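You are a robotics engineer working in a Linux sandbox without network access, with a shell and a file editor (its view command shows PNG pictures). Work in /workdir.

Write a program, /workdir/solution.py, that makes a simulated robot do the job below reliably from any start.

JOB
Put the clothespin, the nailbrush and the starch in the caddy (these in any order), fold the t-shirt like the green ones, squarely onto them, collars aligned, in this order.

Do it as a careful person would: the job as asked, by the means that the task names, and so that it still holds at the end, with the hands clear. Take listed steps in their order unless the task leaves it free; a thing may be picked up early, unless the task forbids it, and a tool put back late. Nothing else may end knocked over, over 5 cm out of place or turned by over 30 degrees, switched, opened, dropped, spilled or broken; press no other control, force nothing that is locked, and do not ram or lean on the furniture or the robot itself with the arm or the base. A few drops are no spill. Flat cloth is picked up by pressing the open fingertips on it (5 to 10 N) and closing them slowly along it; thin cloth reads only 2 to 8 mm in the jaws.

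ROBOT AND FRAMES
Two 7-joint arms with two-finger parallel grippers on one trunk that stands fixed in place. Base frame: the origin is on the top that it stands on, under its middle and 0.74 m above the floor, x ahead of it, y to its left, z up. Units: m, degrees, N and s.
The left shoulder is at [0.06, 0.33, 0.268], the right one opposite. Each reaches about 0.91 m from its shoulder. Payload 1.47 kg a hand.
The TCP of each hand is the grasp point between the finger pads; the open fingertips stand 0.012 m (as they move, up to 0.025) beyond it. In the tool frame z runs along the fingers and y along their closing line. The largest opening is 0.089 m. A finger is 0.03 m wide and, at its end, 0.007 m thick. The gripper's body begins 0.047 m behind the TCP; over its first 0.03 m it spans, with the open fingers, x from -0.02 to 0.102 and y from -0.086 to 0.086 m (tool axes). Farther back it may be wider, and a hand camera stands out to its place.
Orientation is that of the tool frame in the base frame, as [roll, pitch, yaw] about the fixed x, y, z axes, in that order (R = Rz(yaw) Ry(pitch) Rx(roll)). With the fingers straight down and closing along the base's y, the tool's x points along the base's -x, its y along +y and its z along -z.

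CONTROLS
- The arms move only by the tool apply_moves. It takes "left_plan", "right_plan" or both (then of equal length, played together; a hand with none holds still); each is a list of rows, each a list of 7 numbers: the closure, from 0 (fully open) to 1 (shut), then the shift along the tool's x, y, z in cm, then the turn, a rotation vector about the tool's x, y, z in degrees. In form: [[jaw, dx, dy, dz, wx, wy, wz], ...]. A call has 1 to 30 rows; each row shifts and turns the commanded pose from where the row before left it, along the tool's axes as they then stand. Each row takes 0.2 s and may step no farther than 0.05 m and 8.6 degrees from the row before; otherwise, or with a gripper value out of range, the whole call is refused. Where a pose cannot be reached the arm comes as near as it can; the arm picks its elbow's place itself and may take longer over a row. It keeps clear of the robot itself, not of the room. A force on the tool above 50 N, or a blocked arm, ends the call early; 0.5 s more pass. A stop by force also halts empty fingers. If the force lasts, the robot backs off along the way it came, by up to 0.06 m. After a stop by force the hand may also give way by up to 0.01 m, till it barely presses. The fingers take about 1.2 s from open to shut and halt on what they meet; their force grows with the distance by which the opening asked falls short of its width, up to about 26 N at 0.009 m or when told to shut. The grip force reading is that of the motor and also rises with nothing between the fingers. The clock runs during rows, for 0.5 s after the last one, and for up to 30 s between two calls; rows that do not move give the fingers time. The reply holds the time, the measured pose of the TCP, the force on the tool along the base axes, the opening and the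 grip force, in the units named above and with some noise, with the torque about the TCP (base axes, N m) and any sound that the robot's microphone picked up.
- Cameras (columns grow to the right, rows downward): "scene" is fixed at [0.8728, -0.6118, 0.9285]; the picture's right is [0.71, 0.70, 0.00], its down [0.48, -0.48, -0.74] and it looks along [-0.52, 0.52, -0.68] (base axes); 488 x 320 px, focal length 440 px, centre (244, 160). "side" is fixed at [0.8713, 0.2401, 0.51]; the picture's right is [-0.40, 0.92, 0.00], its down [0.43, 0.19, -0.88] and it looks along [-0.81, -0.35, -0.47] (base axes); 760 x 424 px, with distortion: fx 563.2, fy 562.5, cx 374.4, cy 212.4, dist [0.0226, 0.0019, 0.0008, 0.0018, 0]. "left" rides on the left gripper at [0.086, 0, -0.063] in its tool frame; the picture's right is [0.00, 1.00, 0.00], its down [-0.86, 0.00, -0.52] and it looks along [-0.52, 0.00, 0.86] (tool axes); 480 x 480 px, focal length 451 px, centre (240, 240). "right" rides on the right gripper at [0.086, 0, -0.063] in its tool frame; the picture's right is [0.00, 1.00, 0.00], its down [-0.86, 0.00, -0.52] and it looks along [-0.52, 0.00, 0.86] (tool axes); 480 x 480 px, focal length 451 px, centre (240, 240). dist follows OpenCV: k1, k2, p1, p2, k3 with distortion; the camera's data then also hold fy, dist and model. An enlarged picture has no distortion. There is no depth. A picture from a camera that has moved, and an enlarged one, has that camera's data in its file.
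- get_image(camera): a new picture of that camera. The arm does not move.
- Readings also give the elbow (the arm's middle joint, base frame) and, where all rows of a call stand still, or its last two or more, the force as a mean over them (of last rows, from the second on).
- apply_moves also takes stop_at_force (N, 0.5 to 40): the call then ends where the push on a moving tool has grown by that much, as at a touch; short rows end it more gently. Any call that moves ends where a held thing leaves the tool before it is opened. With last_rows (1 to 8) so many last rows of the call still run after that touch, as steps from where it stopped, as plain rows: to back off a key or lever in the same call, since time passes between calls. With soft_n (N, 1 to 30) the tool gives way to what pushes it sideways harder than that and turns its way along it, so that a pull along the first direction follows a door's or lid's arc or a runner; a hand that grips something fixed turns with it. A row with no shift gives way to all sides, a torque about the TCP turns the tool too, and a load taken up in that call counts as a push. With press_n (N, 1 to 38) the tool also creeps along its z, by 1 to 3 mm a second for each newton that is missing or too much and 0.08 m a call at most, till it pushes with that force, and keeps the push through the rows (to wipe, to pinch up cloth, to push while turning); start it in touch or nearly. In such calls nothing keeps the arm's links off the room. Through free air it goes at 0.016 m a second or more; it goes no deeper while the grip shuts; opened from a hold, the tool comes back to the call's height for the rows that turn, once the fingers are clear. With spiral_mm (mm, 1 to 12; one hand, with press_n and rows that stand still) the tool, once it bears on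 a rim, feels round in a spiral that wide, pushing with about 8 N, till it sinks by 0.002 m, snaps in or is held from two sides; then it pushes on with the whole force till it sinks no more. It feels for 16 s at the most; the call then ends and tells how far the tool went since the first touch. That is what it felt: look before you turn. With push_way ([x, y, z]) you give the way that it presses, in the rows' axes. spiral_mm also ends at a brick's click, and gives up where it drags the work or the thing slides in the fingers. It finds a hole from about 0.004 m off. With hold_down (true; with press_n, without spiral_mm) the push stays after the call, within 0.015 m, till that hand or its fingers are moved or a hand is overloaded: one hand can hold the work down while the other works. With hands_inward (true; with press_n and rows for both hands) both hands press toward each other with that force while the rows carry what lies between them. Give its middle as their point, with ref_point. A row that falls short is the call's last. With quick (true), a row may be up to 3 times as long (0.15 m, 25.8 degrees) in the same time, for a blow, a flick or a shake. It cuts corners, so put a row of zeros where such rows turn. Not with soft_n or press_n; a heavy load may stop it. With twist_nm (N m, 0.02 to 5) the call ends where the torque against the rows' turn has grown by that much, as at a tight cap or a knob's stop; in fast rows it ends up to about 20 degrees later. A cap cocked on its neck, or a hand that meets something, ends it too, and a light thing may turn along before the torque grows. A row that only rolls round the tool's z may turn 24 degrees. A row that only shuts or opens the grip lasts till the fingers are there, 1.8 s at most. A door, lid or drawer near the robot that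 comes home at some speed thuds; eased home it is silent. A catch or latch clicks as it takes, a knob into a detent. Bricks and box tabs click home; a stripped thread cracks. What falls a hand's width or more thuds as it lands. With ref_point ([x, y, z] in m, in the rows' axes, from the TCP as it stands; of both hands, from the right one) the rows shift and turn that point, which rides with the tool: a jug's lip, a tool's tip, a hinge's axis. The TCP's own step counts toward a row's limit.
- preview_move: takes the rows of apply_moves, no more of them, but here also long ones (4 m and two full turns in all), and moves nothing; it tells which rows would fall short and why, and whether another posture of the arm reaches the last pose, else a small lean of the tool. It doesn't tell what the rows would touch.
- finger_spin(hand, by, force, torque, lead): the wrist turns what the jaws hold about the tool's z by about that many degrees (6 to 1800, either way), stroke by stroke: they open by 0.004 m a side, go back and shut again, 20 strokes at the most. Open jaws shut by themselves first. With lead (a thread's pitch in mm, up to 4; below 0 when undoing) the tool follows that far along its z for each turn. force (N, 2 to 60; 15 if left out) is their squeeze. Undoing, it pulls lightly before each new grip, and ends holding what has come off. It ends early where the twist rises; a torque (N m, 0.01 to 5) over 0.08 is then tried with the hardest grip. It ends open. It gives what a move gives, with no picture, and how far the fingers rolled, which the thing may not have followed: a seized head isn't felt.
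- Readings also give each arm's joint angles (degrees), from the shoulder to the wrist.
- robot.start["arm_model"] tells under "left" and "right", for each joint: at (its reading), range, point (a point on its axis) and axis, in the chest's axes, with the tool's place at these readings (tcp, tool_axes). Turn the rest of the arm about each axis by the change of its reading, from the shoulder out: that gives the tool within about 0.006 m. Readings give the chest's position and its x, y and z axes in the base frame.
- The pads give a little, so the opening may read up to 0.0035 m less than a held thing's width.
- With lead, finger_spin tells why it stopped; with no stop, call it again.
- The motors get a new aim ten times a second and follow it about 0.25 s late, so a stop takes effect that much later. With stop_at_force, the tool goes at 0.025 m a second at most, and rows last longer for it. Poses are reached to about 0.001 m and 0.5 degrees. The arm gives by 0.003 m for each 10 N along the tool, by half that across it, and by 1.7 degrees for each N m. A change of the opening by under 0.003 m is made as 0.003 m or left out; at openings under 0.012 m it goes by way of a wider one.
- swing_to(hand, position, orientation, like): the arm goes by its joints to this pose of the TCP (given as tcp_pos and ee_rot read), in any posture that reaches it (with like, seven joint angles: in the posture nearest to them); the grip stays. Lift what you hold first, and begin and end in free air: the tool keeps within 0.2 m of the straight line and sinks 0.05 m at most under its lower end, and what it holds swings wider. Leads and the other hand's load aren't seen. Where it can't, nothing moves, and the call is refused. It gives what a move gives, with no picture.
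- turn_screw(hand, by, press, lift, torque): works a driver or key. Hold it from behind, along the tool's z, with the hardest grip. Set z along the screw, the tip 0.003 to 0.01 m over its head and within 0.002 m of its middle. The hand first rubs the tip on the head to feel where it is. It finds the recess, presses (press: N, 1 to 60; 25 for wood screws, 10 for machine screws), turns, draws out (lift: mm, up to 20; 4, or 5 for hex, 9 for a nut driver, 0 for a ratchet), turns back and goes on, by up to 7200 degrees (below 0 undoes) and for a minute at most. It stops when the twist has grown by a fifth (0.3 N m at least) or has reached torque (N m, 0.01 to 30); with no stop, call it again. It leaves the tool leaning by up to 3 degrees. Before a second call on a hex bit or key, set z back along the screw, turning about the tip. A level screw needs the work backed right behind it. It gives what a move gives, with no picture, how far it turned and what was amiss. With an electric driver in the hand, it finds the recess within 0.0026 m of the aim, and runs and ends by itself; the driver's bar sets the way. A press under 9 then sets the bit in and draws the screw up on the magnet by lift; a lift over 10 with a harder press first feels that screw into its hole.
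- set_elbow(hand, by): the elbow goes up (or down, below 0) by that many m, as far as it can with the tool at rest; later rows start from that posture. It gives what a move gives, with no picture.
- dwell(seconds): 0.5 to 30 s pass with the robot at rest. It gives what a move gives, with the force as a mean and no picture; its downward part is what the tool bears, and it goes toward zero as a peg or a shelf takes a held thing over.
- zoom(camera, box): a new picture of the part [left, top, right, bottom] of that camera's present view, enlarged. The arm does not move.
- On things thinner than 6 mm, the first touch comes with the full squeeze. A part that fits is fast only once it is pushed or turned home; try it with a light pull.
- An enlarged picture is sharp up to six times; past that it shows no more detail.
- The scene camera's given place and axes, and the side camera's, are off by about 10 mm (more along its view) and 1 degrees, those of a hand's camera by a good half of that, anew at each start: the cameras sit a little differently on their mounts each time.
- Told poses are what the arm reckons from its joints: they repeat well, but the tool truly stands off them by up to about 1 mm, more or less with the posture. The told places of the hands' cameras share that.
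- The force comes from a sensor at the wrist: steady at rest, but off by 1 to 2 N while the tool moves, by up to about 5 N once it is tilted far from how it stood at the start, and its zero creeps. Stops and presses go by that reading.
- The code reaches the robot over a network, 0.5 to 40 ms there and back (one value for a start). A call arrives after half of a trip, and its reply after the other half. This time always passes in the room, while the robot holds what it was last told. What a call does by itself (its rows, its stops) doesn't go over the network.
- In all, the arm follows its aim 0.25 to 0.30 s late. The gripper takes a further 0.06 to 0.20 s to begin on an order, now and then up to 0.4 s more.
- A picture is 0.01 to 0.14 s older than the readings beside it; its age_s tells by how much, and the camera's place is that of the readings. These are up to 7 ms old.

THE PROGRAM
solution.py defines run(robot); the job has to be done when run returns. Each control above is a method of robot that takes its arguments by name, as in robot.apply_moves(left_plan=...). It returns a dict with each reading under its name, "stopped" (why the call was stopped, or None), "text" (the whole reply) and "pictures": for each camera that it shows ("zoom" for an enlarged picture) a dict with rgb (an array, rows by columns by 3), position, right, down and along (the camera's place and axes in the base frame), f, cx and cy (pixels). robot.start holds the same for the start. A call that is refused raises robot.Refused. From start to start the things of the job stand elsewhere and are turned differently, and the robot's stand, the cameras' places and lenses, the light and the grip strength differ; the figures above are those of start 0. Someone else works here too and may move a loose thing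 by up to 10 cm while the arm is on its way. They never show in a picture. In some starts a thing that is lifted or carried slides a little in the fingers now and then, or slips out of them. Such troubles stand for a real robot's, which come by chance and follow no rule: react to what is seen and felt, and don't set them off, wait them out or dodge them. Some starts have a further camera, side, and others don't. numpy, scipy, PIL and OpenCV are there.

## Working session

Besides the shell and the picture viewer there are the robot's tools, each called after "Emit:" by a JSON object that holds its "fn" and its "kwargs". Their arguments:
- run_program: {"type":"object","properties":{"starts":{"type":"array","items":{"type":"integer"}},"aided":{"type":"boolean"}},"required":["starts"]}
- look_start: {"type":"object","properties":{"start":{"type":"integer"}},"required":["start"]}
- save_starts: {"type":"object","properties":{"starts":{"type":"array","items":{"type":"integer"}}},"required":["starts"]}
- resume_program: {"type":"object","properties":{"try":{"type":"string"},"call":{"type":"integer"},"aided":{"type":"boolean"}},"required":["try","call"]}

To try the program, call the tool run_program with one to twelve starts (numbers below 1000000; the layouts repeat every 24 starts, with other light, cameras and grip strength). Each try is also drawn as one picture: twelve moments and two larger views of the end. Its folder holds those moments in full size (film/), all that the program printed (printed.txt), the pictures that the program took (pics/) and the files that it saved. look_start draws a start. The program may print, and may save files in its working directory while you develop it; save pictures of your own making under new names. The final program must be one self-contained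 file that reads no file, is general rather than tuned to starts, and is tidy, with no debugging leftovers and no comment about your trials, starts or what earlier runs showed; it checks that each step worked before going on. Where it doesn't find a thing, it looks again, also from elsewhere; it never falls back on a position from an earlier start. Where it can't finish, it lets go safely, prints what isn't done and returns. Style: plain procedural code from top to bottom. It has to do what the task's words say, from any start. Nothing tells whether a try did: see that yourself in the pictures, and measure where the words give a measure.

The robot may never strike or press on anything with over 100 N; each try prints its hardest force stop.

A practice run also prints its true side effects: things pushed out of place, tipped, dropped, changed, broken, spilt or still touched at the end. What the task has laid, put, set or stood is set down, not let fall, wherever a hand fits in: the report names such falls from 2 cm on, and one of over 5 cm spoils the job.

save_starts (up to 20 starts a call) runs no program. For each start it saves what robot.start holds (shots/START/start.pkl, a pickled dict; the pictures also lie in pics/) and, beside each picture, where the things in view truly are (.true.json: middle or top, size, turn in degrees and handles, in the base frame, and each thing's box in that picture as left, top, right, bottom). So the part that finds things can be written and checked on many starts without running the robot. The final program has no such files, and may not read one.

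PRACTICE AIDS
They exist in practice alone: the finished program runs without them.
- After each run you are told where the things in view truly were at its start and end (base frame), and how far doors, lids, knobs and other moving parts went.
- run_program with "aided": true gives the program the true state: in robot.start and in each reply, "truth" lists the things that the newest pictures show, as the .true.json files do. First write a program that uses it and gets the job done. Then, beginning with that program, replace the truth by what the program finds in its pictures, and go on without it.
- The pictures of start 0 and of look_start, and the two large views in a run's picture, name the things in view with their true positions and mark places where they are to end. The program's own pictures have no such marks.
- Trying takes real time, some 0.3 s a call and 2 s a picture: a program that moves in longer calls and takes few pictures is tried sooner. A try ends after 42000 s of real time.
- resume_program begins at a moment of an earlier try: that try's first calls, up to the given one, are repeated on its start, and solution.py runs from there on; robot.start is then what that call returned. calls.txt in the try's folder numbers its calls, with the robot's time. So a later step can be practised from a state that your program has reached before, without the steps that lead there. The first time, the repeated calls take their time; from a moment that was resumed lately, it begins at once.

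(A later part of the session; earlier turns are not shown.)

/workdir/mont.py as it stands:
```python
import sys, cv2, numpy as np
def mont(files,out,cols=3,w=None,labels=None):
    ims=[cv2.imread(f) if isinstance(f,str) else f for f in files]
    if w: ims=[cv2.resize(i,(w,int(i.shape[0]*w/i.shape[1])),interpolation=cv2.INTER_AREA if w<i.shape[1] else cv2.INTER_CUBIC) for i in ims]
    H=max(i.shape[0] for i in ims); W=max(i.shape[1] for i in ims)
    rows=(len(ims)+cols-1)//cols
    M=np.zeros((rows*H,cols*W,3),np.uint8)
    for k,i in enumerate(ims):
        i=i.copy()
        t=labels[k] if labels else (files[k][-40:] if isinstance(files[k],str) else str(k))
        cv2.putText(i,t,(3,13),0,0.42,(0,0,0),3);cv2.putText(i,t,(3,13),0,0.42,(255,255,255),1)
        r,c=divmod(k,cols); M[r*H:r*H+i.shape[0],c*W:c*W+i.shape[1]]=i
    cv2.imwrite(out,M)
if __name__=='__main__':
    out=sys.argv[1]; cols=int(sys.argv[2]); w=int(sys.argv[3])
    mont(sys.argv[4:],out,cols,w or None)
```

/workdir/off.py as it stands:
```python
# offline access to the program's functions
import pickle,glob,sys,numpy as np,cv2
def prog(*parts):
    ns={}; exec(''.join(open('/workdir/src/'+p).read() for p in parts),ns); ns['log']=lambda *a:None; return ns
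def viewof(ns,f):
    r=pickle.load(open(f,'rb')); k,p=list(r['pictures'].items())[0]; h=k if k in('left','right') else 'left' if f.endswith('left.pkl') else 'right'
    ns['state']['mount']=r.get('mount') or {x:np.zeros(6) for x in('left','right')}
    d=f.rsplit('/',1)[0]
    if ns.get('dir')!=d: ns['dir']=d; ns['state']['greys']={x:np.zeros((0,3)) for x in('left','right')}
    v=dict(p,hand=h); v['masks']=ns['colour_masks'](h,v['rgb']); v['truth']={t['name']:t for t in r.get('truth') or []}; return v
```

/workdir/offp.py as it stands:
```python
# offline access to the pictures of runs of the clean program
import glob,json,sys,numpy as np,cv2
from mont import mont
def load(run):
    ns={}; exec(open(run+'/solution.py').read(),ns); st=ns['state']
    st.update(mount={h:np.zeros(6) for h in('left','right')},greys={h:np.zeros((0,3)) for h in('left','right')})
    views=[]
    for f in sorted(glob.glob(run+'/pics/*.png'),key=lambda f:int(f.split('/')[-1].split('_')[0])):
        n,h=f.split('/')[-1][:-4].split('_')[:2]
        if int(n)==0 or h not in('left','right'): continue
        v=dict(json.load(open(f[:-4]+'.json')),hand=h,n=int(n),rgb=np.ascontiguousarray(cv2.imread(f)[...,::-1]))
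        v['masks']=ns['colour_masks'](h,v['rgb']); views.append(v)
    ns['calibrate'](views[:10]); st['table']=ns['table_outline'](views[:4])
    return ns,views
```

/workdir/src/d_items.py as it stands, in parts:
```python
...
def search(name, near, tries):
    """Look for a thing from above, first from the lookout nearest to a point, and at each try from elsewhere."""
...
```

View /workdir/view/a.png

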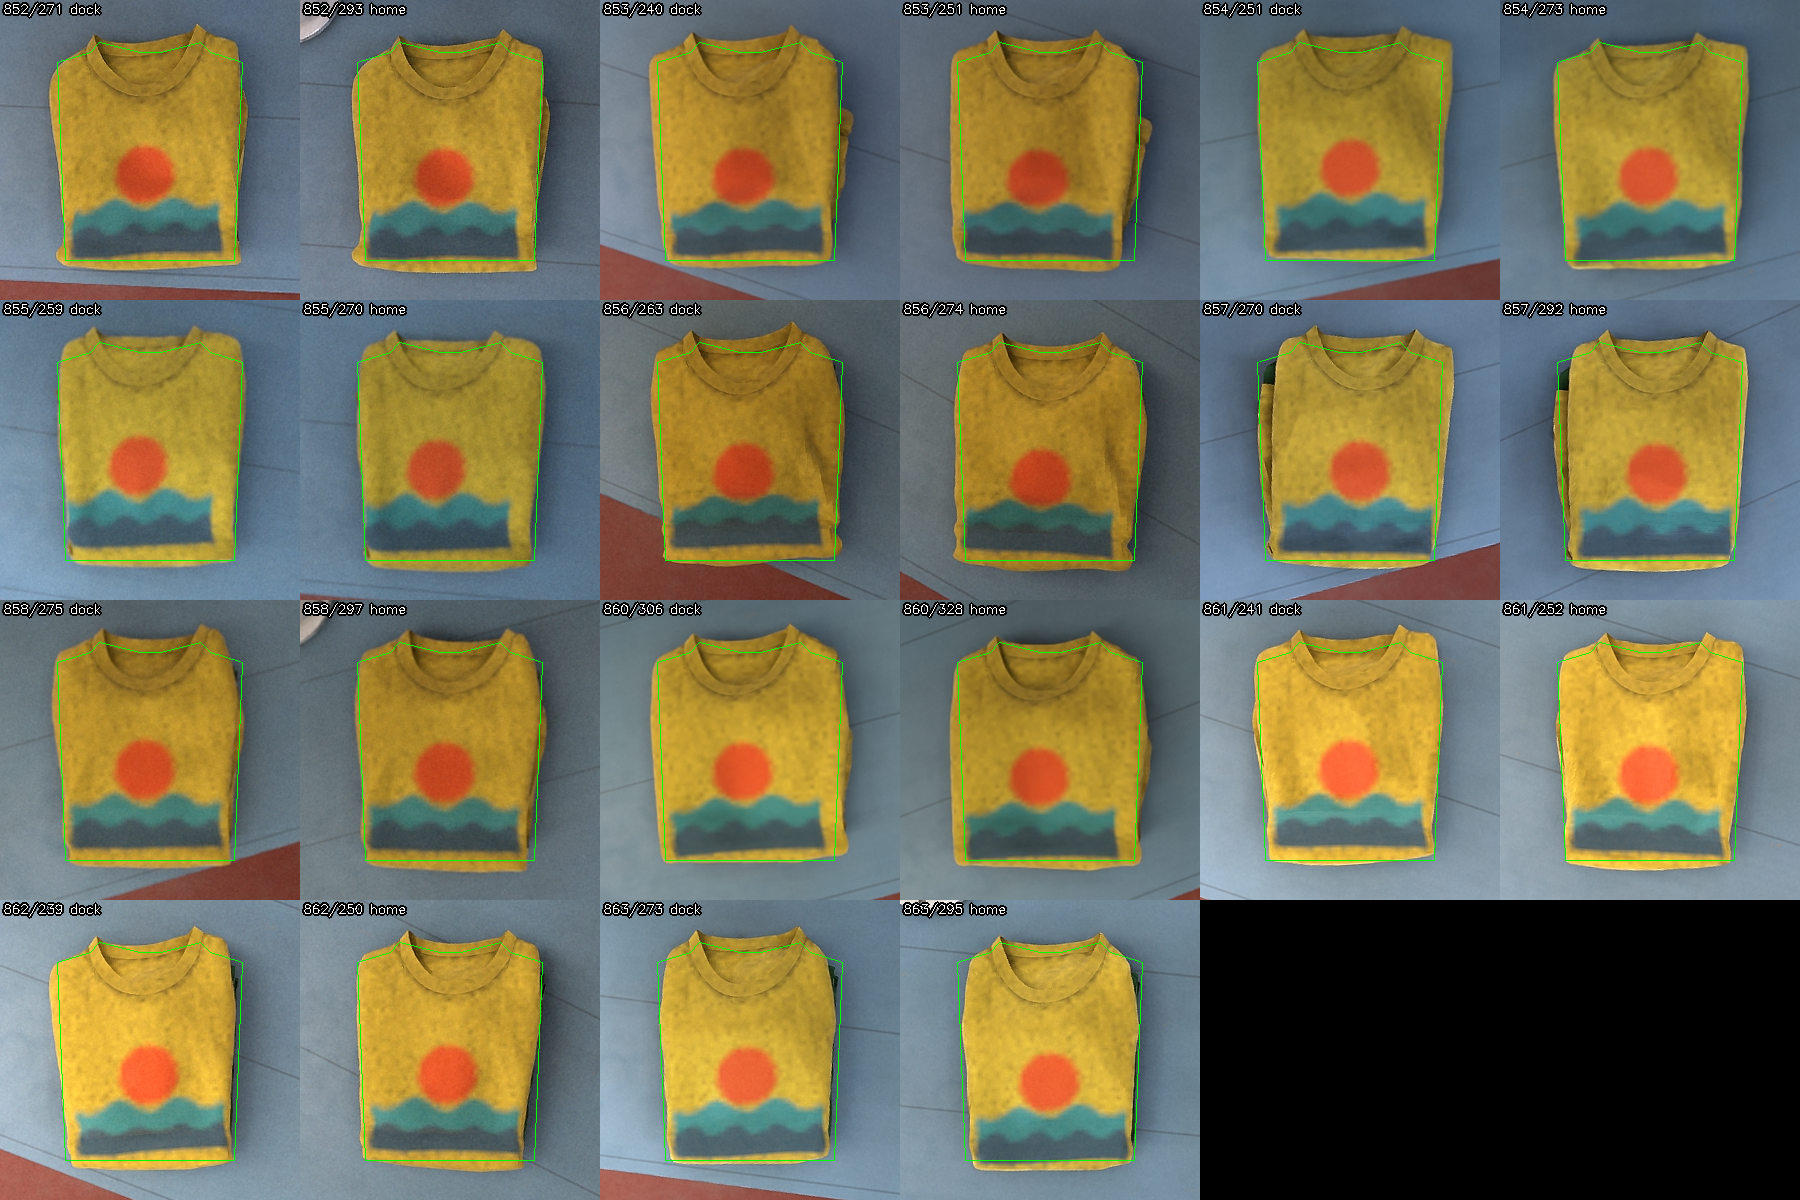

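```bash
cd /workdir && python3 - <<'E'
import glob,re,collections,numpy as np
C=collections.defaultdict(list)
for f in glob.glob('runs/0[12][1389]_*/log.txt'):
    L=[l for l in open(f)]
    for i,l in enumerate(L):
        if l.startswith('pick '):
            name=l.split()[1]
            for j in range(i+1,min(i+14,len(L))):
                if L[j].startswith(('inside','pick','  swung')): break
                m=re.search(r'r \[(.*?), (.*?), (.*?)\] \[(.*?)\] F\[(.*?), (.*?), (.*?)\] o(\S+) g(\S+)',L[j])
                if m and j>i+5 and float(m[3])<.035 and float(m[9])>5: C[name].append((float(m[3]),float(m[7]),'stopped' in L[j],abs(int(m[4].split(',')[1]))+abs(int(m[4].split(',')[2]))>6))
for n,a in C.items():
    a=np.array(a,float)
    for t in(0,1):
        b=a[a[:,3]==t]; print(n,'tilt',t,len(b),'stopped',int(b[:,2].sum()),'z',np.percentile(b[:,0],[0,10,50,90,100]).round(4),'Fz',np.percentile(b[:,1],[0,10,50,90,100]).round(1))
E
grep -A12 "^pick starch" runs/021_start838/log.txt | cut -c1-260
```

```text
nailbrush tilt 0 40 stopped 31 z [0.006 0.007 0.007 0.023 0.028] Fz [-0.6 -0.2  0.6  1.9  5.1]
nailbrush tilt 1 13 stopped 12 z [0.01  0.011 0.011 0.014 0.023] Fz [-0.6 -0.5  0.7  1.   1.1]
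clothespin tilt 0 35 stopped 25 z [0.006  0.007  0.007  0.0076 0.008 ] Fz [-0.6  0.2  0.6  2.1  3.2]
clothespin tilt 1 13 stopped 11 z [0.01   0.0102 0.011  0.011  0.019 ] Fz [-0.1  0.2  0.6  1.6  2.5]
starch tilt 0 35 stopped 33 z [0.004 0.004 0.004 0.007 0.011] Fz [-0.9 -0.2  0.5  0.9  1.3]
starch tilt 1 14 stopped 14 z [0.008  0.008  0.009  0.0194 0.024 ] Fz [-0.7 -0.4  0.4  0.6  0.9]
pick starch [ 0.3527 -0.2359] 89.0 None
  [items] rows 2 t 74.9 real 3 r [0.354, -0.235, 0.039] [179, -15, 0] F[0.1, 0.1, -0.4] o0.086 g0.2 e0.10 
  [items] rows 1 t 76.8 real 3 r [0.352, -0.236, 0.004] [179, -15, 0] F[0.1, -0.1, -0.2] o0.086 g0.0 e0.14 
  [items] rows 1 t 78.3 real 3 r [0.353, -0.235, 0.005] [179, -15, 1] F[0.0, -0.4, 0.8] o0.0652 g16.7 e0.14 
  [items] rows 3 t 79.5 real 3 r [0.352, -0.236, 0.104] [179, -15, 0] F[0.2, 0.1, -0.8] o0.0652 g16.4 e0.05 
  [items] rows 2 t 80.4 real 2 r [0.281, -0.185, 0.107] [181, -15, -1] F[0.2, 0.1, -0.4] o0.0652 g16.8 e-0.01 
  [items] rows 2 t 81.4 real 2 r [0.281, -0.185, 0.059] [180, -15, 0] F[0.3, -0.1, -0.4] o0.0652 g16.1 e0.03 
  [items] rows 2 t 84.4 real 6 r [0.281, -0.184, 0.008] [180, -15, 0] F[0.3, 0.3, -0.2] o0.0652 g16.4 e0.09 stopped in row 2 (right hand): the force on the tool changed by as much as was asked; the commanded pose now lies on the row's line, as far along as the
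  [items] rows 5 t 86.1 real 3 r [0.282, -0.185, 0.109] [181, -15, 0] F[0.4, -0.1, 0.2] o0.0732 g0.0 e-0.01 
  [items] rows 1 t 86.9 real 2 r [0.281, -0.185, 0.14] [181, -15, 0] F[0.0, -0.1, -0.3] o0.0732 g0.0 e-0.03 
  swung right [ -5. -10.   0. 110.   0.  80. -95.] [13.2, -35.4, -11.3, 112.0, 25.0, 99.7, -81.3] 89.5  [-0.    -0.     0.001  0.     0.     0.2  ]
  [items] rows 1 t 90.9 real 9 r [0.33, -0.214, 0.46] [270, 0, 31] F[-0.8, -1.0, 0.0] o0.0888 g0.0 e-0.06 
inside {'nailbrush': 0.93, 'clothespin': 0.71, 'starch': 0.9}
```

```bash
cd /workdir && cat > tsweep.py <<'E'
import sys,glob,pickle,numpy as np,cv2,collections
from off import prog
from offp import load
def runs(pat):
    for d in sorted(glob.glob(pat)):
        if d.startswith('keep'): ns,views=load(d)
        else:
            fs=[f for f in sorted(glob.glob(d+'/*.pkl'),key=lambda f:int(f.split('/')[-1].split('_')[0])) if f.endswith(('_left.pkl','_right.pkl'))]
            if len(fs)<14 or 'survey' not in fs[0]: continue
            ns={}; exec(open('final_022.py').read(),ns); st=ns['state']; st.update(greys={h:np.zeros((0,3)) for h in('left','right')}); views=[]
            for f in fs:
                r=pickle.load(open(f,'rb')); h='left' if f.endswith('left.pkl') else 'right'; v=dict(list(r['pictures'].values())[0],hand=h,n=f.split('/')[-1][:-4]); st['mount']=r['mount']
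                v['masks']=ns['colour_masks'](h,v['rgb']); views.append(v)
            st['table']=ns['table_outline'](views[:4])
        yield d,ns,views
if __name__=='__main__':
  for pat in sys.argv[1:]:
    for d,g,views in runs(pat):
        T=g['state']['table']; out=[]; low=collections.defaultdict(lambda:1)
        for k,v in enumerate(views):
            if 4<=k<10: continue
            for name,slack in(('caddy',.035),('pile',.035),('starch',.028),('nailbrush',.028),('clothespin',.028)):
                L,W,H=g['SIZE'][name]
                if (name=='pile')!=(v['hand']=='left') and k>=4: continue
                t=g['find_thing'](v,name,slack)
                if t:
                    dep=g['depth_in'](T,t['outline'].mean(0))
                    if dep<0.025: out.append(f"{v['n']}:{name} {t['middle'].round(2)} d{dep:.3f} m{t['misfit']:.3f}")
            if v['hand']=='left':
                for o in g['outlines'](v,g['shirt_mask'](v),.004,.006)[:3]:
                    if g['area_of'](o)>.002 and g['depth_in'](T,o.mean(0))<.025: out.append(f"{v['n']}:shirt {o.mean(0).round(2)} a{g['area_of'](o):.3f}")
        print(d,len(views),out[:8],len(out),flush=True)
E
(python3 tsweep.py 'keep/023_*' 'runs/021_*' 'runs/019_*' > /tmp/s1.txt 2>&1 & python3 tsweep.py 'runs/018_*' 'runs/016_*' 'runs/013_*' > /tmp/s2.txt 2>&1; wait); cat /tmp/s1.txt /tmp/s2.txt | grep -v "\[\] 0" | cut -c1-520; cat /tmp/s1.txt /tmp/s2.txt | wc -l
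```

```text
keep/023_start853 37 ['2:nailbrush [0.58 0.83] d-0.041 m0.015', '6:nailbrush [ 0.12 -0.42] d-0.017 m0.006'] 2
keep/023_start854 39 ['2:nailbrush [0.56 0.83] d-0.029 m0.019', '6:nailbrush [ 0.11 -0.42] d-0.019 m0.010', '50:caddy [ 0.41 -0.4 ] d-0.005 m0.029'] 3
keep/023_start855 41 ['88:starch [ 0.56 -0.23] d0.022 m0.006', '90:starch [ 0.56 -0.23] d0.024 m0.007'] 2
keep/023_start857 43 ['2:nailbrush [0.58 0.84] d-0.039 m0.024', '6:nailbrush [ 0.12 -0.42] d-0.017 m0.006'] 2
keep/023_start859 37 ['25:pile [-0.1   0.44] d-0.165 m0.004', '27:pile [-0.11  0.43] d-0.166 m0.003', '78:caddy [ 0.46 -0.39] d-0.025 m0.002'] 3
runs/021_start818 56 ['04_survey_right:nailbrush [ 0.12 -0.42] d-0.016 m0.005'] 1
runs/021_start820 47 ['14_items_right:caddy [ 0.38 -0.43] d-0.028 m0.013', '27_room_right:nailbrush [ 0.12 -0.42] d-0.018 m0.006'] 2
runs/021_start822 43 ['01_survey_left:nailbrush [0.57 0.83] d-0.031 m0.014', '04_survey_right:nailbrush [ 0.12 -0.42] d-0.017 m0.006'] 2
runs/021_start823 51 ['01_survey_left:nailbrush [0.58 0.83] d-0.040 m0.021'] 1
runs/021_start826 41 ['04_survey_right:nailbrush [ 0.11 -0.42] d-0.016 m0.012', '27_room_right:nailbrush [ 0.11 -0.42] d-0.017 m0.012'] 2
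runs/021_start829 41 ['01_survey_left:nailbrush [0.59 0.83] d-0.047 m0.021'] 1
runs/021_start830 46 ['01_survey_left:nailbrush [0.58 0.83] d-0.044 m0.018'] 1
runs/021_start833 44 ['01_survey_left:nailbrush [0.57 0.83] d-0.036 m0.021', '04_survey_right:nailbrush [ 0.11 -0.41] d-0.018 m0.006'] 2
runs/019_start744 52 ['14_items_right:caddy [ 0.39 -0.46] d-0.017 m0.023'] 1
runs/019_start755 57 ['04_survey_right:nailbrush [ 0.12 -0.42] d-0.018 m0.011'] 1
runs/019_start795 60 ['18_items_right:nailbrush [ 0.51 -0.16] d-0.019 m0.010'] 1
runs/019_start806 57 ['04_survey_right:nailbrush [ 0.12 -0.42] d-0.017 m0.005', '15_items_right:starch [ 0.53 -0.1 ] d0.019 m0.012', '27_room_right:nailbrush [ 0.12 -0.42] d-0.017 m0.005'] 3
runs/018_start722 45 ['01_survey_left:nailbrush [0.58 0.83] d-0.045 m0.020', '04_survey_right:nailbrush [ 0.11 -0.42] d-0.016 m0.006', '27_room_right:nailbrush [ 0.11 -0.42] d-0.017 m0.006'] 3
runs/018_start724 42 ['01_survey_left:nailbrush [0.57 0.83] d-0.033 m0.016', '14_items_right:caddy [ 0.4  -0.42] d-0.023 m0.004'] 2
runs/018_start725 41 ['04_survey_right:nailbrush [ 0.11 -0.42] d-0.017 m0.014', '18_items_right:caddy [ 0.55 -0.23] d-0.026 m0.006', '18_items_right:nailbrush [ 0.4  -0.42] d-0.023 m0.009'] 3
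runs/018_start726 43 ['04_survey_right:nailbrush [ 0.12 -0.42] d-0.018 m0.009'] 1
runs/018_start728 40 ['04_survey_right:nailbrush [ 0.12 -0.42] d-0.018 m0.006', '27_room_right:nailbrush [ 0.12 -0.42] d-0.018 m0.004'] 2
runs/018_start730 41 ['01_survey_left:nailbrush [0.57 0.83] d-0.035 m0.017', '04_survey_right:nailbrush [ 0.12 -0.42] d-0.016 m0.006', '27_room_right:nailbrush [ 0.12 -0.42] d-0.016 m0.006'] 3
runs/018_start737 44 ['04_survey_right:nailbrush [ 0.12 -0.42] d-0.018 m0.005'] 1
runs/016_start704 39 ['01_survey_left:nailbrush [0.58 0.83] d-0.037 m0.015', '04_survey_right:nailbrush [ 0.12 -0.42] d-0.018 m0.005'] 2
runs/016_start707 42 ['04_survey_right:nailbrush [ 0.12 -0.42] d-0.016 m0.007'] 1
runs/016_start709 41 ['01_survey_left:nailbrush [0.58 0.83] d-0.041 m0.020'] 1
runs/013_start107 32 ['01_survey_left:nailbrush [0.58 0.83] d-0.038 m0.017', '04_survey_right:nailbrush [ 0.11 -0.42] d-0.018 m0.007'] 2
runs/013_start133 38 ['04_survey_right:nailbrush [ 0.11 -0.42] d-0.016 m0.007'] 1
runs/013_start158 40 ['04_survey_right:nailbrush [ 0.12 -0.42] d-0.019 m0.003'] 1
runs/013_start185 44 ['04_survey_right:nailbrush [ 0.11 -0.42] d-0.017 m0.006', '18_items_right:caddy [ 0.48 -0.38] d0.010 m0.016'] 2
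runs/013_start235 38 ['13_survey_left:pile [-0.11  0.44] d-0.171 m0.008', '14_survey_left:pile [-0.11  0.43] d-0.170 m0.002'] 2
runs/013_start28 44 ['14_items_right:caddy [ 0.4  -0.43] d-0.037 m0.015'] 1
runs/013_start356 33 ['22_items_right:caddy [ 0.27 -0.44] d-0.002 m0.012'] 1
runs/013_start56 40 ['04_survey_right:nailbrush [ 0.12 -0.42] d-0.017 m0.003', '27_room_right:nailbrush [ 0.12 -0.42] d-0.016 m0.005'] 2
runs/013_start82 40 ['01_survey_left:nailbrush [0.59 0.84] d-0.049 m0.025', '04_survey_right:nailbrush [ 0.12 -0.42] d-0.017 m0.012', '27_room_right:nailbrush [ 0.11 -0.42] d-0.018 m0.012'] 3
72
```

```bash
cd /workdir && ls && cmp solution.py final_022.py && echo same && wc -l src/* solution.py && cat strip.py
```

```text
b.sh
build.sh
cal.py
crop.py
e17.py
e19.py
e21.py
e21b.py
elb.pkl
final_022.py
keep
kin.py
layouts.pkl
layouts.py
lib0.py
lib1.py
lib2.py
m10.py
m13.py
m19.py
m21.py
m8.py
mock0.py
mock1.py
mont.py
off.py
offp.py
pics
places.pkl
pushes.npy
rect.py
runs
shots
show.py
solution.py
src
src_009
src_012
src_013
src_014
src_016
src_018
src_019
src_021
src_022
start0
strip.py
sub.py
t022.py
t19.py
t859.py
tab.py
tc3.py
tc4.py
tcuff.py
tcuff2.py
tcw.py
tdec.py
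telb2.py
telb3.py
telb4.py
telbow.py
tends.py
tfalse.py
tfin.py
tfirst.py
tfirst2.py
tfold.py
them.py
them2.py
thm.py
titems.py
tmiss.py
tneck.py
tpair.py
tpfit.py
tplace.py
tpush.py
tpush2.py
tres.py
tseq.py
tseqs.py
tstage.py
tsweep.py
ttail.py
view
same
    77 src/a_head.py
   185 src/b_move.py
   177 src/c_see.py
   192 src/d_items.py
    34 src/dev.py
   222 src/e_shapes.py
   391 src/f_cloth.py
   157 src/g_pile.py
   113 src/h_run.py
     1 src/q0.py
     1 src/q1.py
   190 src/x007.py
    89 src/x008.py
    37 src/x010.py
     5 src/x013.py
     5 src/x014.py
     4 src/x016.py
     4 src/x018.py
    13 src/x019.py
     5 src/x021.py
  1463 solution.py
  3365 total
#!/usr/bin/env python3
# builds the final program from src/ without the DEV lines
import re,ast,sys,builtins
parts='a_head b_move c_see e_shapes d_items f_cloth g_pile h_run'.split()
s='\n\n\n'.join('\n'.join(l for l in open(f'/workdir/src/{p}.py').read().split('\n') if not l.endswith('# DEV')).strip('\n') for p in parts)+'\n'
s=re.sub(r'\n{4,}','\n\n\n',s)
out=sys.argv[1] if len(sys.argv)>1 else '/workdir/solution.py'
open(out,'w').write(s); t=ast.parse(s)
loads={n.id for n in ast.walk(t) if isinstance(n,ast.Name) and isinstance(n.ctx,ast.Load)}
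stores={n.id for n in ast.walk(t) if isinstance(n,ast.Name) and isinstance(n.ctx,ast.Store)}|{n.name for n in ast.walk(t) if isinstance(n,(ast.FunctionDef,ast.ClassDef))}|{a.arg for n in ast.walk(t) if isinstance(n,ast.arguments) for a in n.args+n.kwonlyargs+[x for x in(n.vararg,n.kwarg) if x]}|{(a.asname or a.name) for n in ast.walk(t) if isinstance(n,(ast.Import,ast.ImportFrom)) for a in n.names}|{n.name for n in ast.walk(t) if isinstance(n,ast.ExceptHandler) and n.name}
print('undefined',loads-stores-set(dir(builtins))); print('unused',stores-loads-{'run','_'})
for f in ast.walk(t):
    if isinstance(f,ast.FunctionDef):
        l={n.id for n in ast.walk(f) if isinstance(n,ast.Name) and isinstance(n.ctx,ast.Load)}; st={n.id for n in ast.walk(f) if isinstance(n,ast.Name) and isinstance(n.ctx,ast.Store)}|{a.arg for a in f.args.args}
        if st-l-{'_'}: print('unused in',f.name,st-l-{'_'})
print(len(s.split('\n')),'lines; longer than 120:',[i+1 for i,l in enumerate(s.split('\n')) if len(l)>120])
```

```bash
cd /workdir && cat src/c_see.py
```

```text
# ---------------------------------------------------------------- pictures

def table_colour(hand, colours):
    """The table's colour as this camera renders it: the commonest nearly grey one in all its pictures."""
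    some = colours[::12, ::12].reshape(-1, 3)
    some = some[(np.abs(some[:, :2] - (-0.1, 0.1)).max(1) < 0.3) & (some[:, 2] > 4.2)]
    seen = state["greys"][hand] = np.vstack([state["greys"][hand], some])
    counts, reds, blues = np.histogram2d(*seen[:, :2].T, bins=24, range=((-0.4, 0.2), (-0.2, 0.4)))
    red, blue = np.unravel_index(cv2.GaussianBlur(counts, (0, 0), 1).argmax(), counts.shape)
    return np.median(seen[np.hypot(*(seen[:, :2] - (reds[red] + 0.012, blues[blue] + 0.012)).T) < 0.06], axis=0)


def colour_masks(hand, rgb):
    """Masks of the known colours, judged against the table's."""
    logs = np.log(cv2.GaussianBlur(np.float32(rgb), (0, 0), 0.8) + 2)
    colours = np.dstack([logs[..., 0] - logs[..., 1], logs[..., 2] - logs[..., 1], logs[..., 1]])
    red, blue, light = np.moveaxis(colours - table_colour(hand, colours), 2, 0)
    masks = {
        "table": (np.hypot(red, blue) < 0.11) & (light > -0.5),
        "yellow": (blue < -0.66) & (red > 0.05) & (red < 0.6 - 0.6 * (blue + 1)) & (red < -0.6 * blue),
        "sun": (blue < -0.58) & (red > 0.7) & (red < -1.9 * blue),
        "teal": (red < -0.2) & (blue > -0.3) & (blue < -0.05),
        "pile": (red < -0.12) & (blue < -0.38),
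        "caddy": (red > 0.72) & (blue > -0.5 * red) & (blue < -0.1),
        "starch": (blue + 0.6 * red > 0.075) & (red < 0.2) & (blue > 0.02),
        "starch in the shade": (blue + 0.6 * red > 0.075) & (red < 0.2) & (blue > 0.14),
        "clothespin": (red > 0.25) & (blue > -0.03 - 0.06 * red) & (light > -1.1),
        "nailbrush": (red > 0.2) & (blue < -0.22) & (blue < -0.6 * red) & (blue > -2 * red),
    }
    masks = {name: np.uint8(mask & (light > -1.9)) for name, mask in masks.items()}
    shirt = cv2.erode(masks["yellow"] | masks["sun"], np.ones((9, 9)))
    masks["nailbrush"] &= 1 - cv2.dilate(shirt, np.ones((19, 19)))  # the shirt's blurred edge has its colour
    return masks


def look(hand):
    """A picture from the hand's camera, taken once its fingers have opened out of the way."""
    if opening_of(hand) < state["opening"][hand] - 0.006:
        state["readings"] = state["robot"].dwell(seconds=1.2)
    view = dict(state["robot"].get_image(camera=hand)["pictures"][hand], hand=hand)
    view["masks"] = colour_masks(hand, view["rgb"])
    return view


def look_down(hand, point, z):
    """A picture from straight above the point."""
    for yaw in sorted(bearing(hand, point) + np.arange(40, 321, 20), key=lambda yaw: abs(yaw - pose_now(hand)[3])):
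        if in_reach(hand, eye_pose(hand, point, z, yaw)):
            travel(hand, eye_pose(hand, point, z, yaw))
            break
    return look(hand)


def camera(view, mount=None):
    """Place and axes of the view's camera, corrected for how it sits on its mount."""
    mount = state["mount"][view["hand"]] if mount is None else mount
    axes = np.array([view["right"], view["down"], view["along"]], float).T
    return np.array(view["position"]) + axes @ mount[:3], axes @ Rotation.from_rotvec(mount[3:]).as_matrix()


def pixel_rays(view, pixels):
    centre = np.array([view["cx"], view["cy"]]) - 0.5
    return np.column_stack([(pixels - centre) / view["f"], np.ones(len(pixels))])


def on_plane(view, pixels, z):
    place, axes = camera(view)
    rays = pixel_rays(view, pixels) @ axes.T
    return place[:2] + rays[:, :2] * (place[2] - z) / np.maximum(-rays[:, 2:], 0.05)


def share_of_table_round(view, contour):
    inner, outer = (cv2.drawContours(np.zeros_like(view["masks"]["table"]), [contour], 0, 1, t) for t in (9, 21))
    cv2.drawContours(inner, [contour], 0, 1, -1)
    return view["masks"]["table"][outer > inner].sum() / max(1, (outer > inner).sum())


def outlines(view, mask, z, bridge=0.0, on_table=0.0):
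    """Outlines of a mask's patches on the plane at height z, the largest first."""
    mask = cv2.medianBlur(mask, 3)
    size = 2 * int(bridge / 2 * view["f"] / (view["position"][2] - z)) + 1
    disc = cv2.getStructuringElement(cv2.MORPH_ELLIPSE, (size, size))
    contours, _ = cv2.findContours(cv2.morphologyEx(mask, cv2.MORPH_CLOSE, disc),
                                   cv2.RETR_EXTERNAL, cv2.CHAIN_APPROX_NONE)
    contours = [c for c in contours if len(c) > 30 and share_of_table_round(view, c) >= on_table]
    return sorted((on_plane(view, c[:, 0], z) for c in contours), key=area_of, reverse=True)


def find_thing(view, name, slack=0.02, near=None):
    """Middle and long axis of the patch that has this thing's colour and size, or None."""
    length, width, height = SIZE[name]
    z = height if name in ("caddy", "pile") else height / 2
    things = []
    bridges = {"clothespin": [0.004], "nailbrush": [0.016, 0.006]}.get(name, [0.016])
    masks = [mask for colour, mask in view["masks"].items() if colour.startswith(name)]
    for outline in (found for mask in masks for gap in bridges for found in outlines(view, mask, z, gap, on_table=0.3)):
        axis = tightest_axis(outline)
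        if name == "clothespin":
            hull = cv2.convexHull(np.float32(outline * 1000))
            m = cv2.moments(hull)
            axis = direction(np.degrees(np.arctan2(2 * m["mu11"], m["mu20"] - m["mu02"])) / 2)
        middle, a, b = box_along(outline, axis)
        misfit = max(abs(a - length), abs(b - width))
        if misfit < slack and area_of(outline) > 0.4 * length * width and distance(middle, MAST) > 0.1:
            strayed = 0 if near is None else max(0, distance(middle, near) - 0.03)
            things.append(dict(middle=middle, axis=axis, outline=outline, misfit=misfit + strayed))
    return min(things, key=lambda thing: thing["misfit"], default=None)


def shirt_mask(view):
    return view["masks"]["yellow"] | view["masks"]["sun"] | view["masks"]["teal"]


def shirt_outline(view, z=0.004, bridge=0.006):
    found = outlines(view, shirt_mask(view), z, bridge)
    return found[0] if found and area_of(found[0]) > 0.004 else None


# ---------------------------------------------------------------- camera mounts

def plan_picture(view, corner, cell=0.0015, size=(800, 520)):
    """The view's fine detail as seen from above on a common grid, and the map from that grid to its pixels."""
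    place, axes = camera(view)
    lens = np.array([[view["f"], 0, view["cx"] - 0.5], [0, view["f"], view["cy"] - 0.5], [0, 0, 1]])
    grid = lens @ axes.T @ np.array([[0, cell, 0], [cell, 0, 0], np.append(corner, 0.02) - place]).T
    free = np.ones(view["rgb"].shape[:2], np.uint8)
    free[310:, :100] = free[310:, 380:] = 0
    free, grey = (cv2.warpPerspective(image, grid, size, flags=cv2.WARP_INVERSE_MAP | cv2.INTER_LINEAR)
                  for image in (free, np.log(np.float32(view["rgb"]).sum(2) + 30)))
    detail = cv2.GaussianBlur(grey, (0, 0), 0.8) - cv2.GaussianBlur(grey, (0, 0), 5)
    return detail, cv2.erode(free, np.ones((31, 31)), borderValue=0), grid


def matched_pixels(plan_a, plan_b, patch=10, search=18):
    """Pixels of the same spots in two views."""
    (a, free_a, grid_a), (b, free_b, grid_b) = plan_a, plan_b
    mask = np.pad((free_a & free_b)[30:-30, 30:-30], 30)
    corners = cv2.goodFeaturesToTrack(a, 60, 0.02, 7, mask=mask, blockSize=7)
    pairs, wide = [], patch + search
    for col, row in [] if corners is None else corners[:, 0].astype(int):
        fit = cv2.matchTemplate(b[row - wide:row + wide + 1, col - wide:col + wide + 1],
                                a[row - patch:row + patch + 1, col - patch:col + patch + 1], cv2.TM_CCOEFF_NORMED)
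        y, x = np.unravel_index(fit.argmax(), fit.shape)
        if fit[y, x] > 0.8 and 0 < min(x, y) and max(x, y) < 2 * search:
            dx, dy = ((after - before) / (4 * peak - 2 * before - 2 * after + 1e-9)
                      for before, peak, after in (fit[y, x - 1:x + 2], fit[y - 1:y + 2, x]))
            pairs.append([grid_a @ [col, row, 1], grid_b @ [col + x - search + dx, row + y - search + dy, 1]])
    pairs = np.array(pairs).reshape(-1, 2, 3)
    return pairs[:, 0, :2] / pairs[:, 0, 2:], pairs[:, 1, :2] / pairs[:, 1, 2:]


def calibrate(views):
    """Find the mount errors of both hand cameras with which the rays to matched spots meet."""
    plans = [plan_picture(view, (-0.12, -0.6)) for view in views]
    matches = []
    for i, j in itertools.combinations(range(len(views)), 2):
        a, b = matched_pixels(plans[i], plans[j])
        matches.append((i, j, pixel_rays(views[i], a), pixel_rays(views[j], b)))
    usual = np.array([0.004, 0.004, 0.007, 0.009, 0.009, 0.009])

    def misses(errors):
        mounts = dict(zip(HANDS, errors.reshape(2, 6) * usual))
        cameras = [camera(view, mounts[view["hand"]]) for view in views]
        gaps = []
        for i, j, a, b in matches:
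            across = np.cross(a @ cameras[i][1].T, b @ cameras[j][1].T)
            gaps.append(across @ (cameras[i][0] - cameras[j][0]) / np.linalg.norm(across, axis=1) / 0.001)
        gaps = np.concatenate(gaps)
        return np.append(gaps / (1 + gaps ** 2) ** softness, errors)

    errors = np.zeros(12)
    for softness in (0.25, 0.4):
        errors = least_squares(misses, errors).x
    state["mount"] = dict(zip(HANDS, errors.reshape(2, 6) * usual))
    log("mount", {h: (m * [1000, 1000, 1000, 57, 57, 57]).round(1).tolist() for h, m in state["mount"].items()}, sum(len(m[2]) for m in matches))  # DEV
```

```bash
cd /workdir && cat src/d_items.py
```

```text
# ---------------------------------------------------------------- the three things and the caddy

# Each thing's place in the caddy (along and across it), the side of it that the jaws span,
# and how far from its middle it is taken.
SLOTS = {
    "nailbrush": ((-0.027, -0.026), 0.030, 0.015),
    "clothespin": ((-0.024, 0.028), 0.022, 0.015),
    "starch": ((0.045, 0.0), 0.066, 0.0),
}
LOOKOUTS = [(0.38, -0.15), (0.38, -0.45), (0.42, 0.05)]
PILE_LOOKOUTS = [(0.33, 0.3), (0.25, 0.58), (-0.05, 0.58)]


def look_from(point):
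    travel(RIGHT, eye_pose(RIGHT, point, 0.58, 270))
    return look(RIGHT)


def search(name, near, tries):
    """Look for a thing from above, first from the lookout nearest to a point, and at each try from elsewhere."""
    for point in sorted(LOOKOUTS, key=lambda lookout: distance(lookout, near)):
        found = find_thing(look_from(point + min(0.06, 0.03 * tries) * direction(110 * tries)), name, slack=0.016)
        if found:
            return found
    return None


def slot_in(caddy, name):
    """The thing's place in the caddy and the hand's yaw there, with the camera away from the shoulder."""
    outward = caddy["axis"] * np.sign(caddy["axis"] @ (caddy["middle"] - SHOULDER[RIGHT]))
    along, across = SLOTS[name][0]
    point = caddy["middle"] + along * outward + across * left_of(outward)
    return point, wound(RIGHT, point, angle_of(-outward))


def grip_pose(name, middle, yaw, z, opening, tilt):
    point = middle - SLOTS[name][2] * direction(yaw)
    return pose_at(RIGHT, point, z + 0.015 * np.sin(np.radians(tilt)), yaw, opening, tilt * direction(yaw))


def holds(name):
    return opening_of(RIGHT) > SLOTS[name][1] - 0.012


def nudge(name, middle):
    """Draw a thing that leaves no room for the fingers away from the caddy, with the fingertips on its top."""
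    top = changed(pose_now(RIGHT), opening=0)
    top[:3] = *middle, SIZE[name][2] + TIP
    move({RIGHT: changed(pose_now(RIGHT), 0.04)}, {RIGHT: changed(top, 0.06)})
    move({RIGHT: changed(top, 0.01)})
    move({RIGHT: changed(top, -0.006)}, stop_at_force=3)
    move({RIGHT: changed(pose_now(RIGHT), shift=0.03 * unit(middle - state["caddy"]["middle"]))}, step=0.008, press_n=3)


def pick(name, thing, tilt):
    """Take the thing, looking at it again on the way down. True if it is in the hand."""
    span = SLOTS[name][1]
    wide = span + 0.02
    for z in (0.16, 0.06, 0.06, 0.06):
        yaw = angle_of(thing["axis"]) + (90 if name == "starch" else 0)
        yaw += half_turns(RIGHT, [(thing["middle"], yaw)])
        aim = thing["middle"]
        move({RIGHT: pose_at(RIGHT, aim, z, yaw, wide)}, step=0.12)
        thing = find_thing(look(RIGHT), name, slack=0.028, near=aim)
        if thing is None:
            return False
        if z < 0.1 and distance(thing["middle"], aim) < 0.006:
            break
    yaw += (angle_of(thing["axis"]) + (90 if name == "starch" else 0) - yaw + 90) % 180 - 90
    log("pick", name, thing["middle"].round(4), round(angle_of(thing["axis"]), 1), truth(name))  # DEV
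    low = grip_pose(name, thing["middle"], yaw, 0.003 if span < 0.05 else 0.0, wide, tilt)
    move({RIGHT: changed(low, 0.035)})
    if move({RIGHT: low}, stop_at_force=8):
        move({RIGHT: changed(low, opening=span - 0.005 if name == "starch" else 0)})
    else:
        nudge(name, thing["middle"])
    move({RIGHT: hover(RIGHT, pose_now(RIGHT), 0.1)})
    return state["opening"][RIGHT] < wide and holds(name)


def set_in(name, caddy, tilt):
    """Lower the held thing into the caddy until it stands, and let go. True if it was set down there."""
    point, yaw = slot_in(caddy, name)
    shut = state["opening"][RIGHT]
    floor = 0.004 + (0.003 if SLOTS[name][1] < 0.05 else 0.0)
    for shift in ((0, 0), (0.01, 0), (-0.01, 0), (0, 0.01), (0, -0.01), None):
        aim = caddy["middle"] if shift is None else point + shift[0] * direction(yaw) + shift[1] * direction(yaw + 90)
        low = grip_pose(name, aim, yaw, floor - 0.001, shut, tilt)
        if tips_now(RIGHT)[2] > 0.08:
            move({RIGHT: hover(RIGHT, low, 0.1)})
        move({RIGHT: changed(low, 0.052)})
        if not holds(name):
            return False
        move({RIGHT: low}, stop_at_force=5)
        if pose_now(RIGHT)[2] < low[2] + 0.013 or shift is None:
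            break
        move({RIGHT: changed(pose_now(RIGHT), 0.02)})
    here = changed(pose_now(RIGHT), opening=opening_of(RIGHT) + 0.008)
    move({RIGHT: here}, {RIGHT: here}, {RIGHT: changed(here, 0.045)}, {RIGHT: hover(RIGHT, here, 0.1)})
    return True


def look_at_caddy(near=None):
    """Find the caddy again, and name the things that do not show in it."""
    for point in (state["caddy"]["middle"] if near is None else near, *LOOKOUTS):
        view = look_from((max(point[0], 0.33), point[1]))
        caddy = find_thing(view, "caddy")
        if caddy:
            state["caddy"] = caddy
            inside = {name: sum(area_of(patch) for patch in outlines(view, view["masks"][name], 0.025, 0.008)
                                if depth_in(footprint(caddy, "caddy"), patch.mean(0)) > 0.008) for name in SLOTS}
            log("inside", {name: round(inside[name] / SIZE[name][0] / SIZE[name][1], 2) for name in SLOTS})  # DEV
            return [name for name in SLOTS if inside[name] < 0.15 * SIZE[name][0] * SIZE[name][1]]
    raise NotDone("the caddy is not to be seen")


def fill_caddy():
    """Put the things in one by one, each until it shows in the caddy or is gone from the table."""
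    missing = look_at_caddy()
    for name in SLOTS:
        set_down = False
        for tries in itertools.count():
            thing = name in missing and search(name, state["caddy"]["middle"] + (0.1, 0), tries)
            if name not in missing or set_down and not thing:
                break
            if tries == 6:
                raise NotDone(f"the {name} is not in the caddy")
            tilt = 15 if distance(state["caddy"]["middle"], SHOULDER[RIGHT]) < 0.24 else 0
            set_down = thing and pick(name, thing, tilt) and set_in(name, state["caddy"], tilt)
            missing = look_at_caddy()


def slide_caddy(target):
    """Take the caddy by the rim of a wall and slide it over the table to the target."""
    for _ in range(4):
        caddy = state["caddy"]
        shift = target - caddy["middle"]
        if np.linalg.norm(shift) < 0.012:
            return
        walls = [(caddy["middle"] + side * (size / 2 - 0.002) * axis, axis) for side in (1, -1)
                 for size, axis in zip(SIZE["caddy"], (caddy["axis"], left_of(caddy["axis"])))]
        point, across = max(walls, key=lambda wall: min(distance(wall[0] + k * shift, SHOULDER[RIGHT]) for k in (0, 1)))
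        yaw = angle_of(across) + 90
        yaw += half_turns(RIGHT, [(point, yaw), (point + shift, yaw)])
        low = pinch_pose(RIGHT, point, 0.033, yaw, 0.03)
        travel(RIGHT, hover(RIGHT, low, 0.1))
        move({RIGHT: changed(low, 0.02)})
        if move({RIGHT: low}, stop_at_force=5):
            move({RIGHT: changed(low, opening=0)})
            move({RIGHT: changed(low, 0.001, 0, shift)}, step=0.015)
        here = changed(pose_now(RIGHT), opening=0.024)
        move({RIGHT: here}, {RIGHT: changed(here, 0.02)}, {RIGHT: hover(RIGHT, here, 0.1)})
        look_at_caddy(target)
        log("slid", target.round(3), state["caddy"]["middle"].round(3), truth("caddy"))  # DEV
    raise NotDone("the caddy does not slide to its place")


def look_at_pile(points):
    """Find the pile from above one of the points, and its frame from right above it."""
    for point in points:
        pile = find_thing(look_down(LEFT, point, 0.5), "pile", slack=0.035)
        if pile and distance(pile["middle"], point) > 0.04:
            pile = find_thing(look_down(LEFT, pile["middle"], 0.5), "pile", slack=0.035)
        if pile:
            state["pile"] = dict(pile, frame=folded_frame(pile["outline"]))
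            log("pile", state["pile"]["frame"].round(3), pile["middle"].round(3), round(pile["misfit"], 3), truth("folded green t-shirt"))  # DEV
            return
    raise NotDone("the pile is not to be seen")


def survey():
    """Look over the table with both hand cameras, calibrate them, and find the caddy and the pile."""
    move({LEFT: eye_pose(LEFT, (0.38, 0.55), 0.58, 90), RIGHT: eye_pose(RIGHT, (0.38, -0.15), 0.58, 270)}, step=0.12)
    views = [look(LEFT), look(RIGHT)]
    move({LEFT: eye_pose(LEFT, (0.36, 0.15), 0.6, 90), RIGHT: eye_pose(RIGHT, (0.38, -0.45), 0.58, 270)}, step=0.12)
    views += [look(LEFT), look(RIGHT)]
    heaps = [outline for outline in (shirt_outline(view, 0.02) for view in views) if outline is not None]
    heap = max(heaps, key=area_of).mean(0) if heaps else (0, 0)
    spots = {LEFT: np.array([max(heap[0], 0.33), max(heap[1], 0.1)]), RIGHT: np.array([0.38, min(heap[1] - 0.3, -0.2)])}
    for yaw in (90, 180, 270):
        move({hand: pose_at(hand, spot - 0.08 * direction(yaw), 0.26, wound(hand, spot, yaw), MAX_OPENING)
              for hand, spot in spots.items()}, step=0.12)
        views += [look(LEFT), look(RIGHT)]
    calibrate(views)
    state["table"] = table_outline(views[:4])
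    caddies, piles = ([found for found in (find_thing(view, name, 0.035) for view in views[:4]) if found]
                      for name in ("caddy", "pile"))
    state["caddy"] = min(caddies, key=lambda found: found["misfit"], default=dict(middle=np.array(LOOKOUTS[0])))
    look_at_pile([pile["middle"] for pile in piles] + PILE_LOOKOUTS)
    park(LEFT)
```

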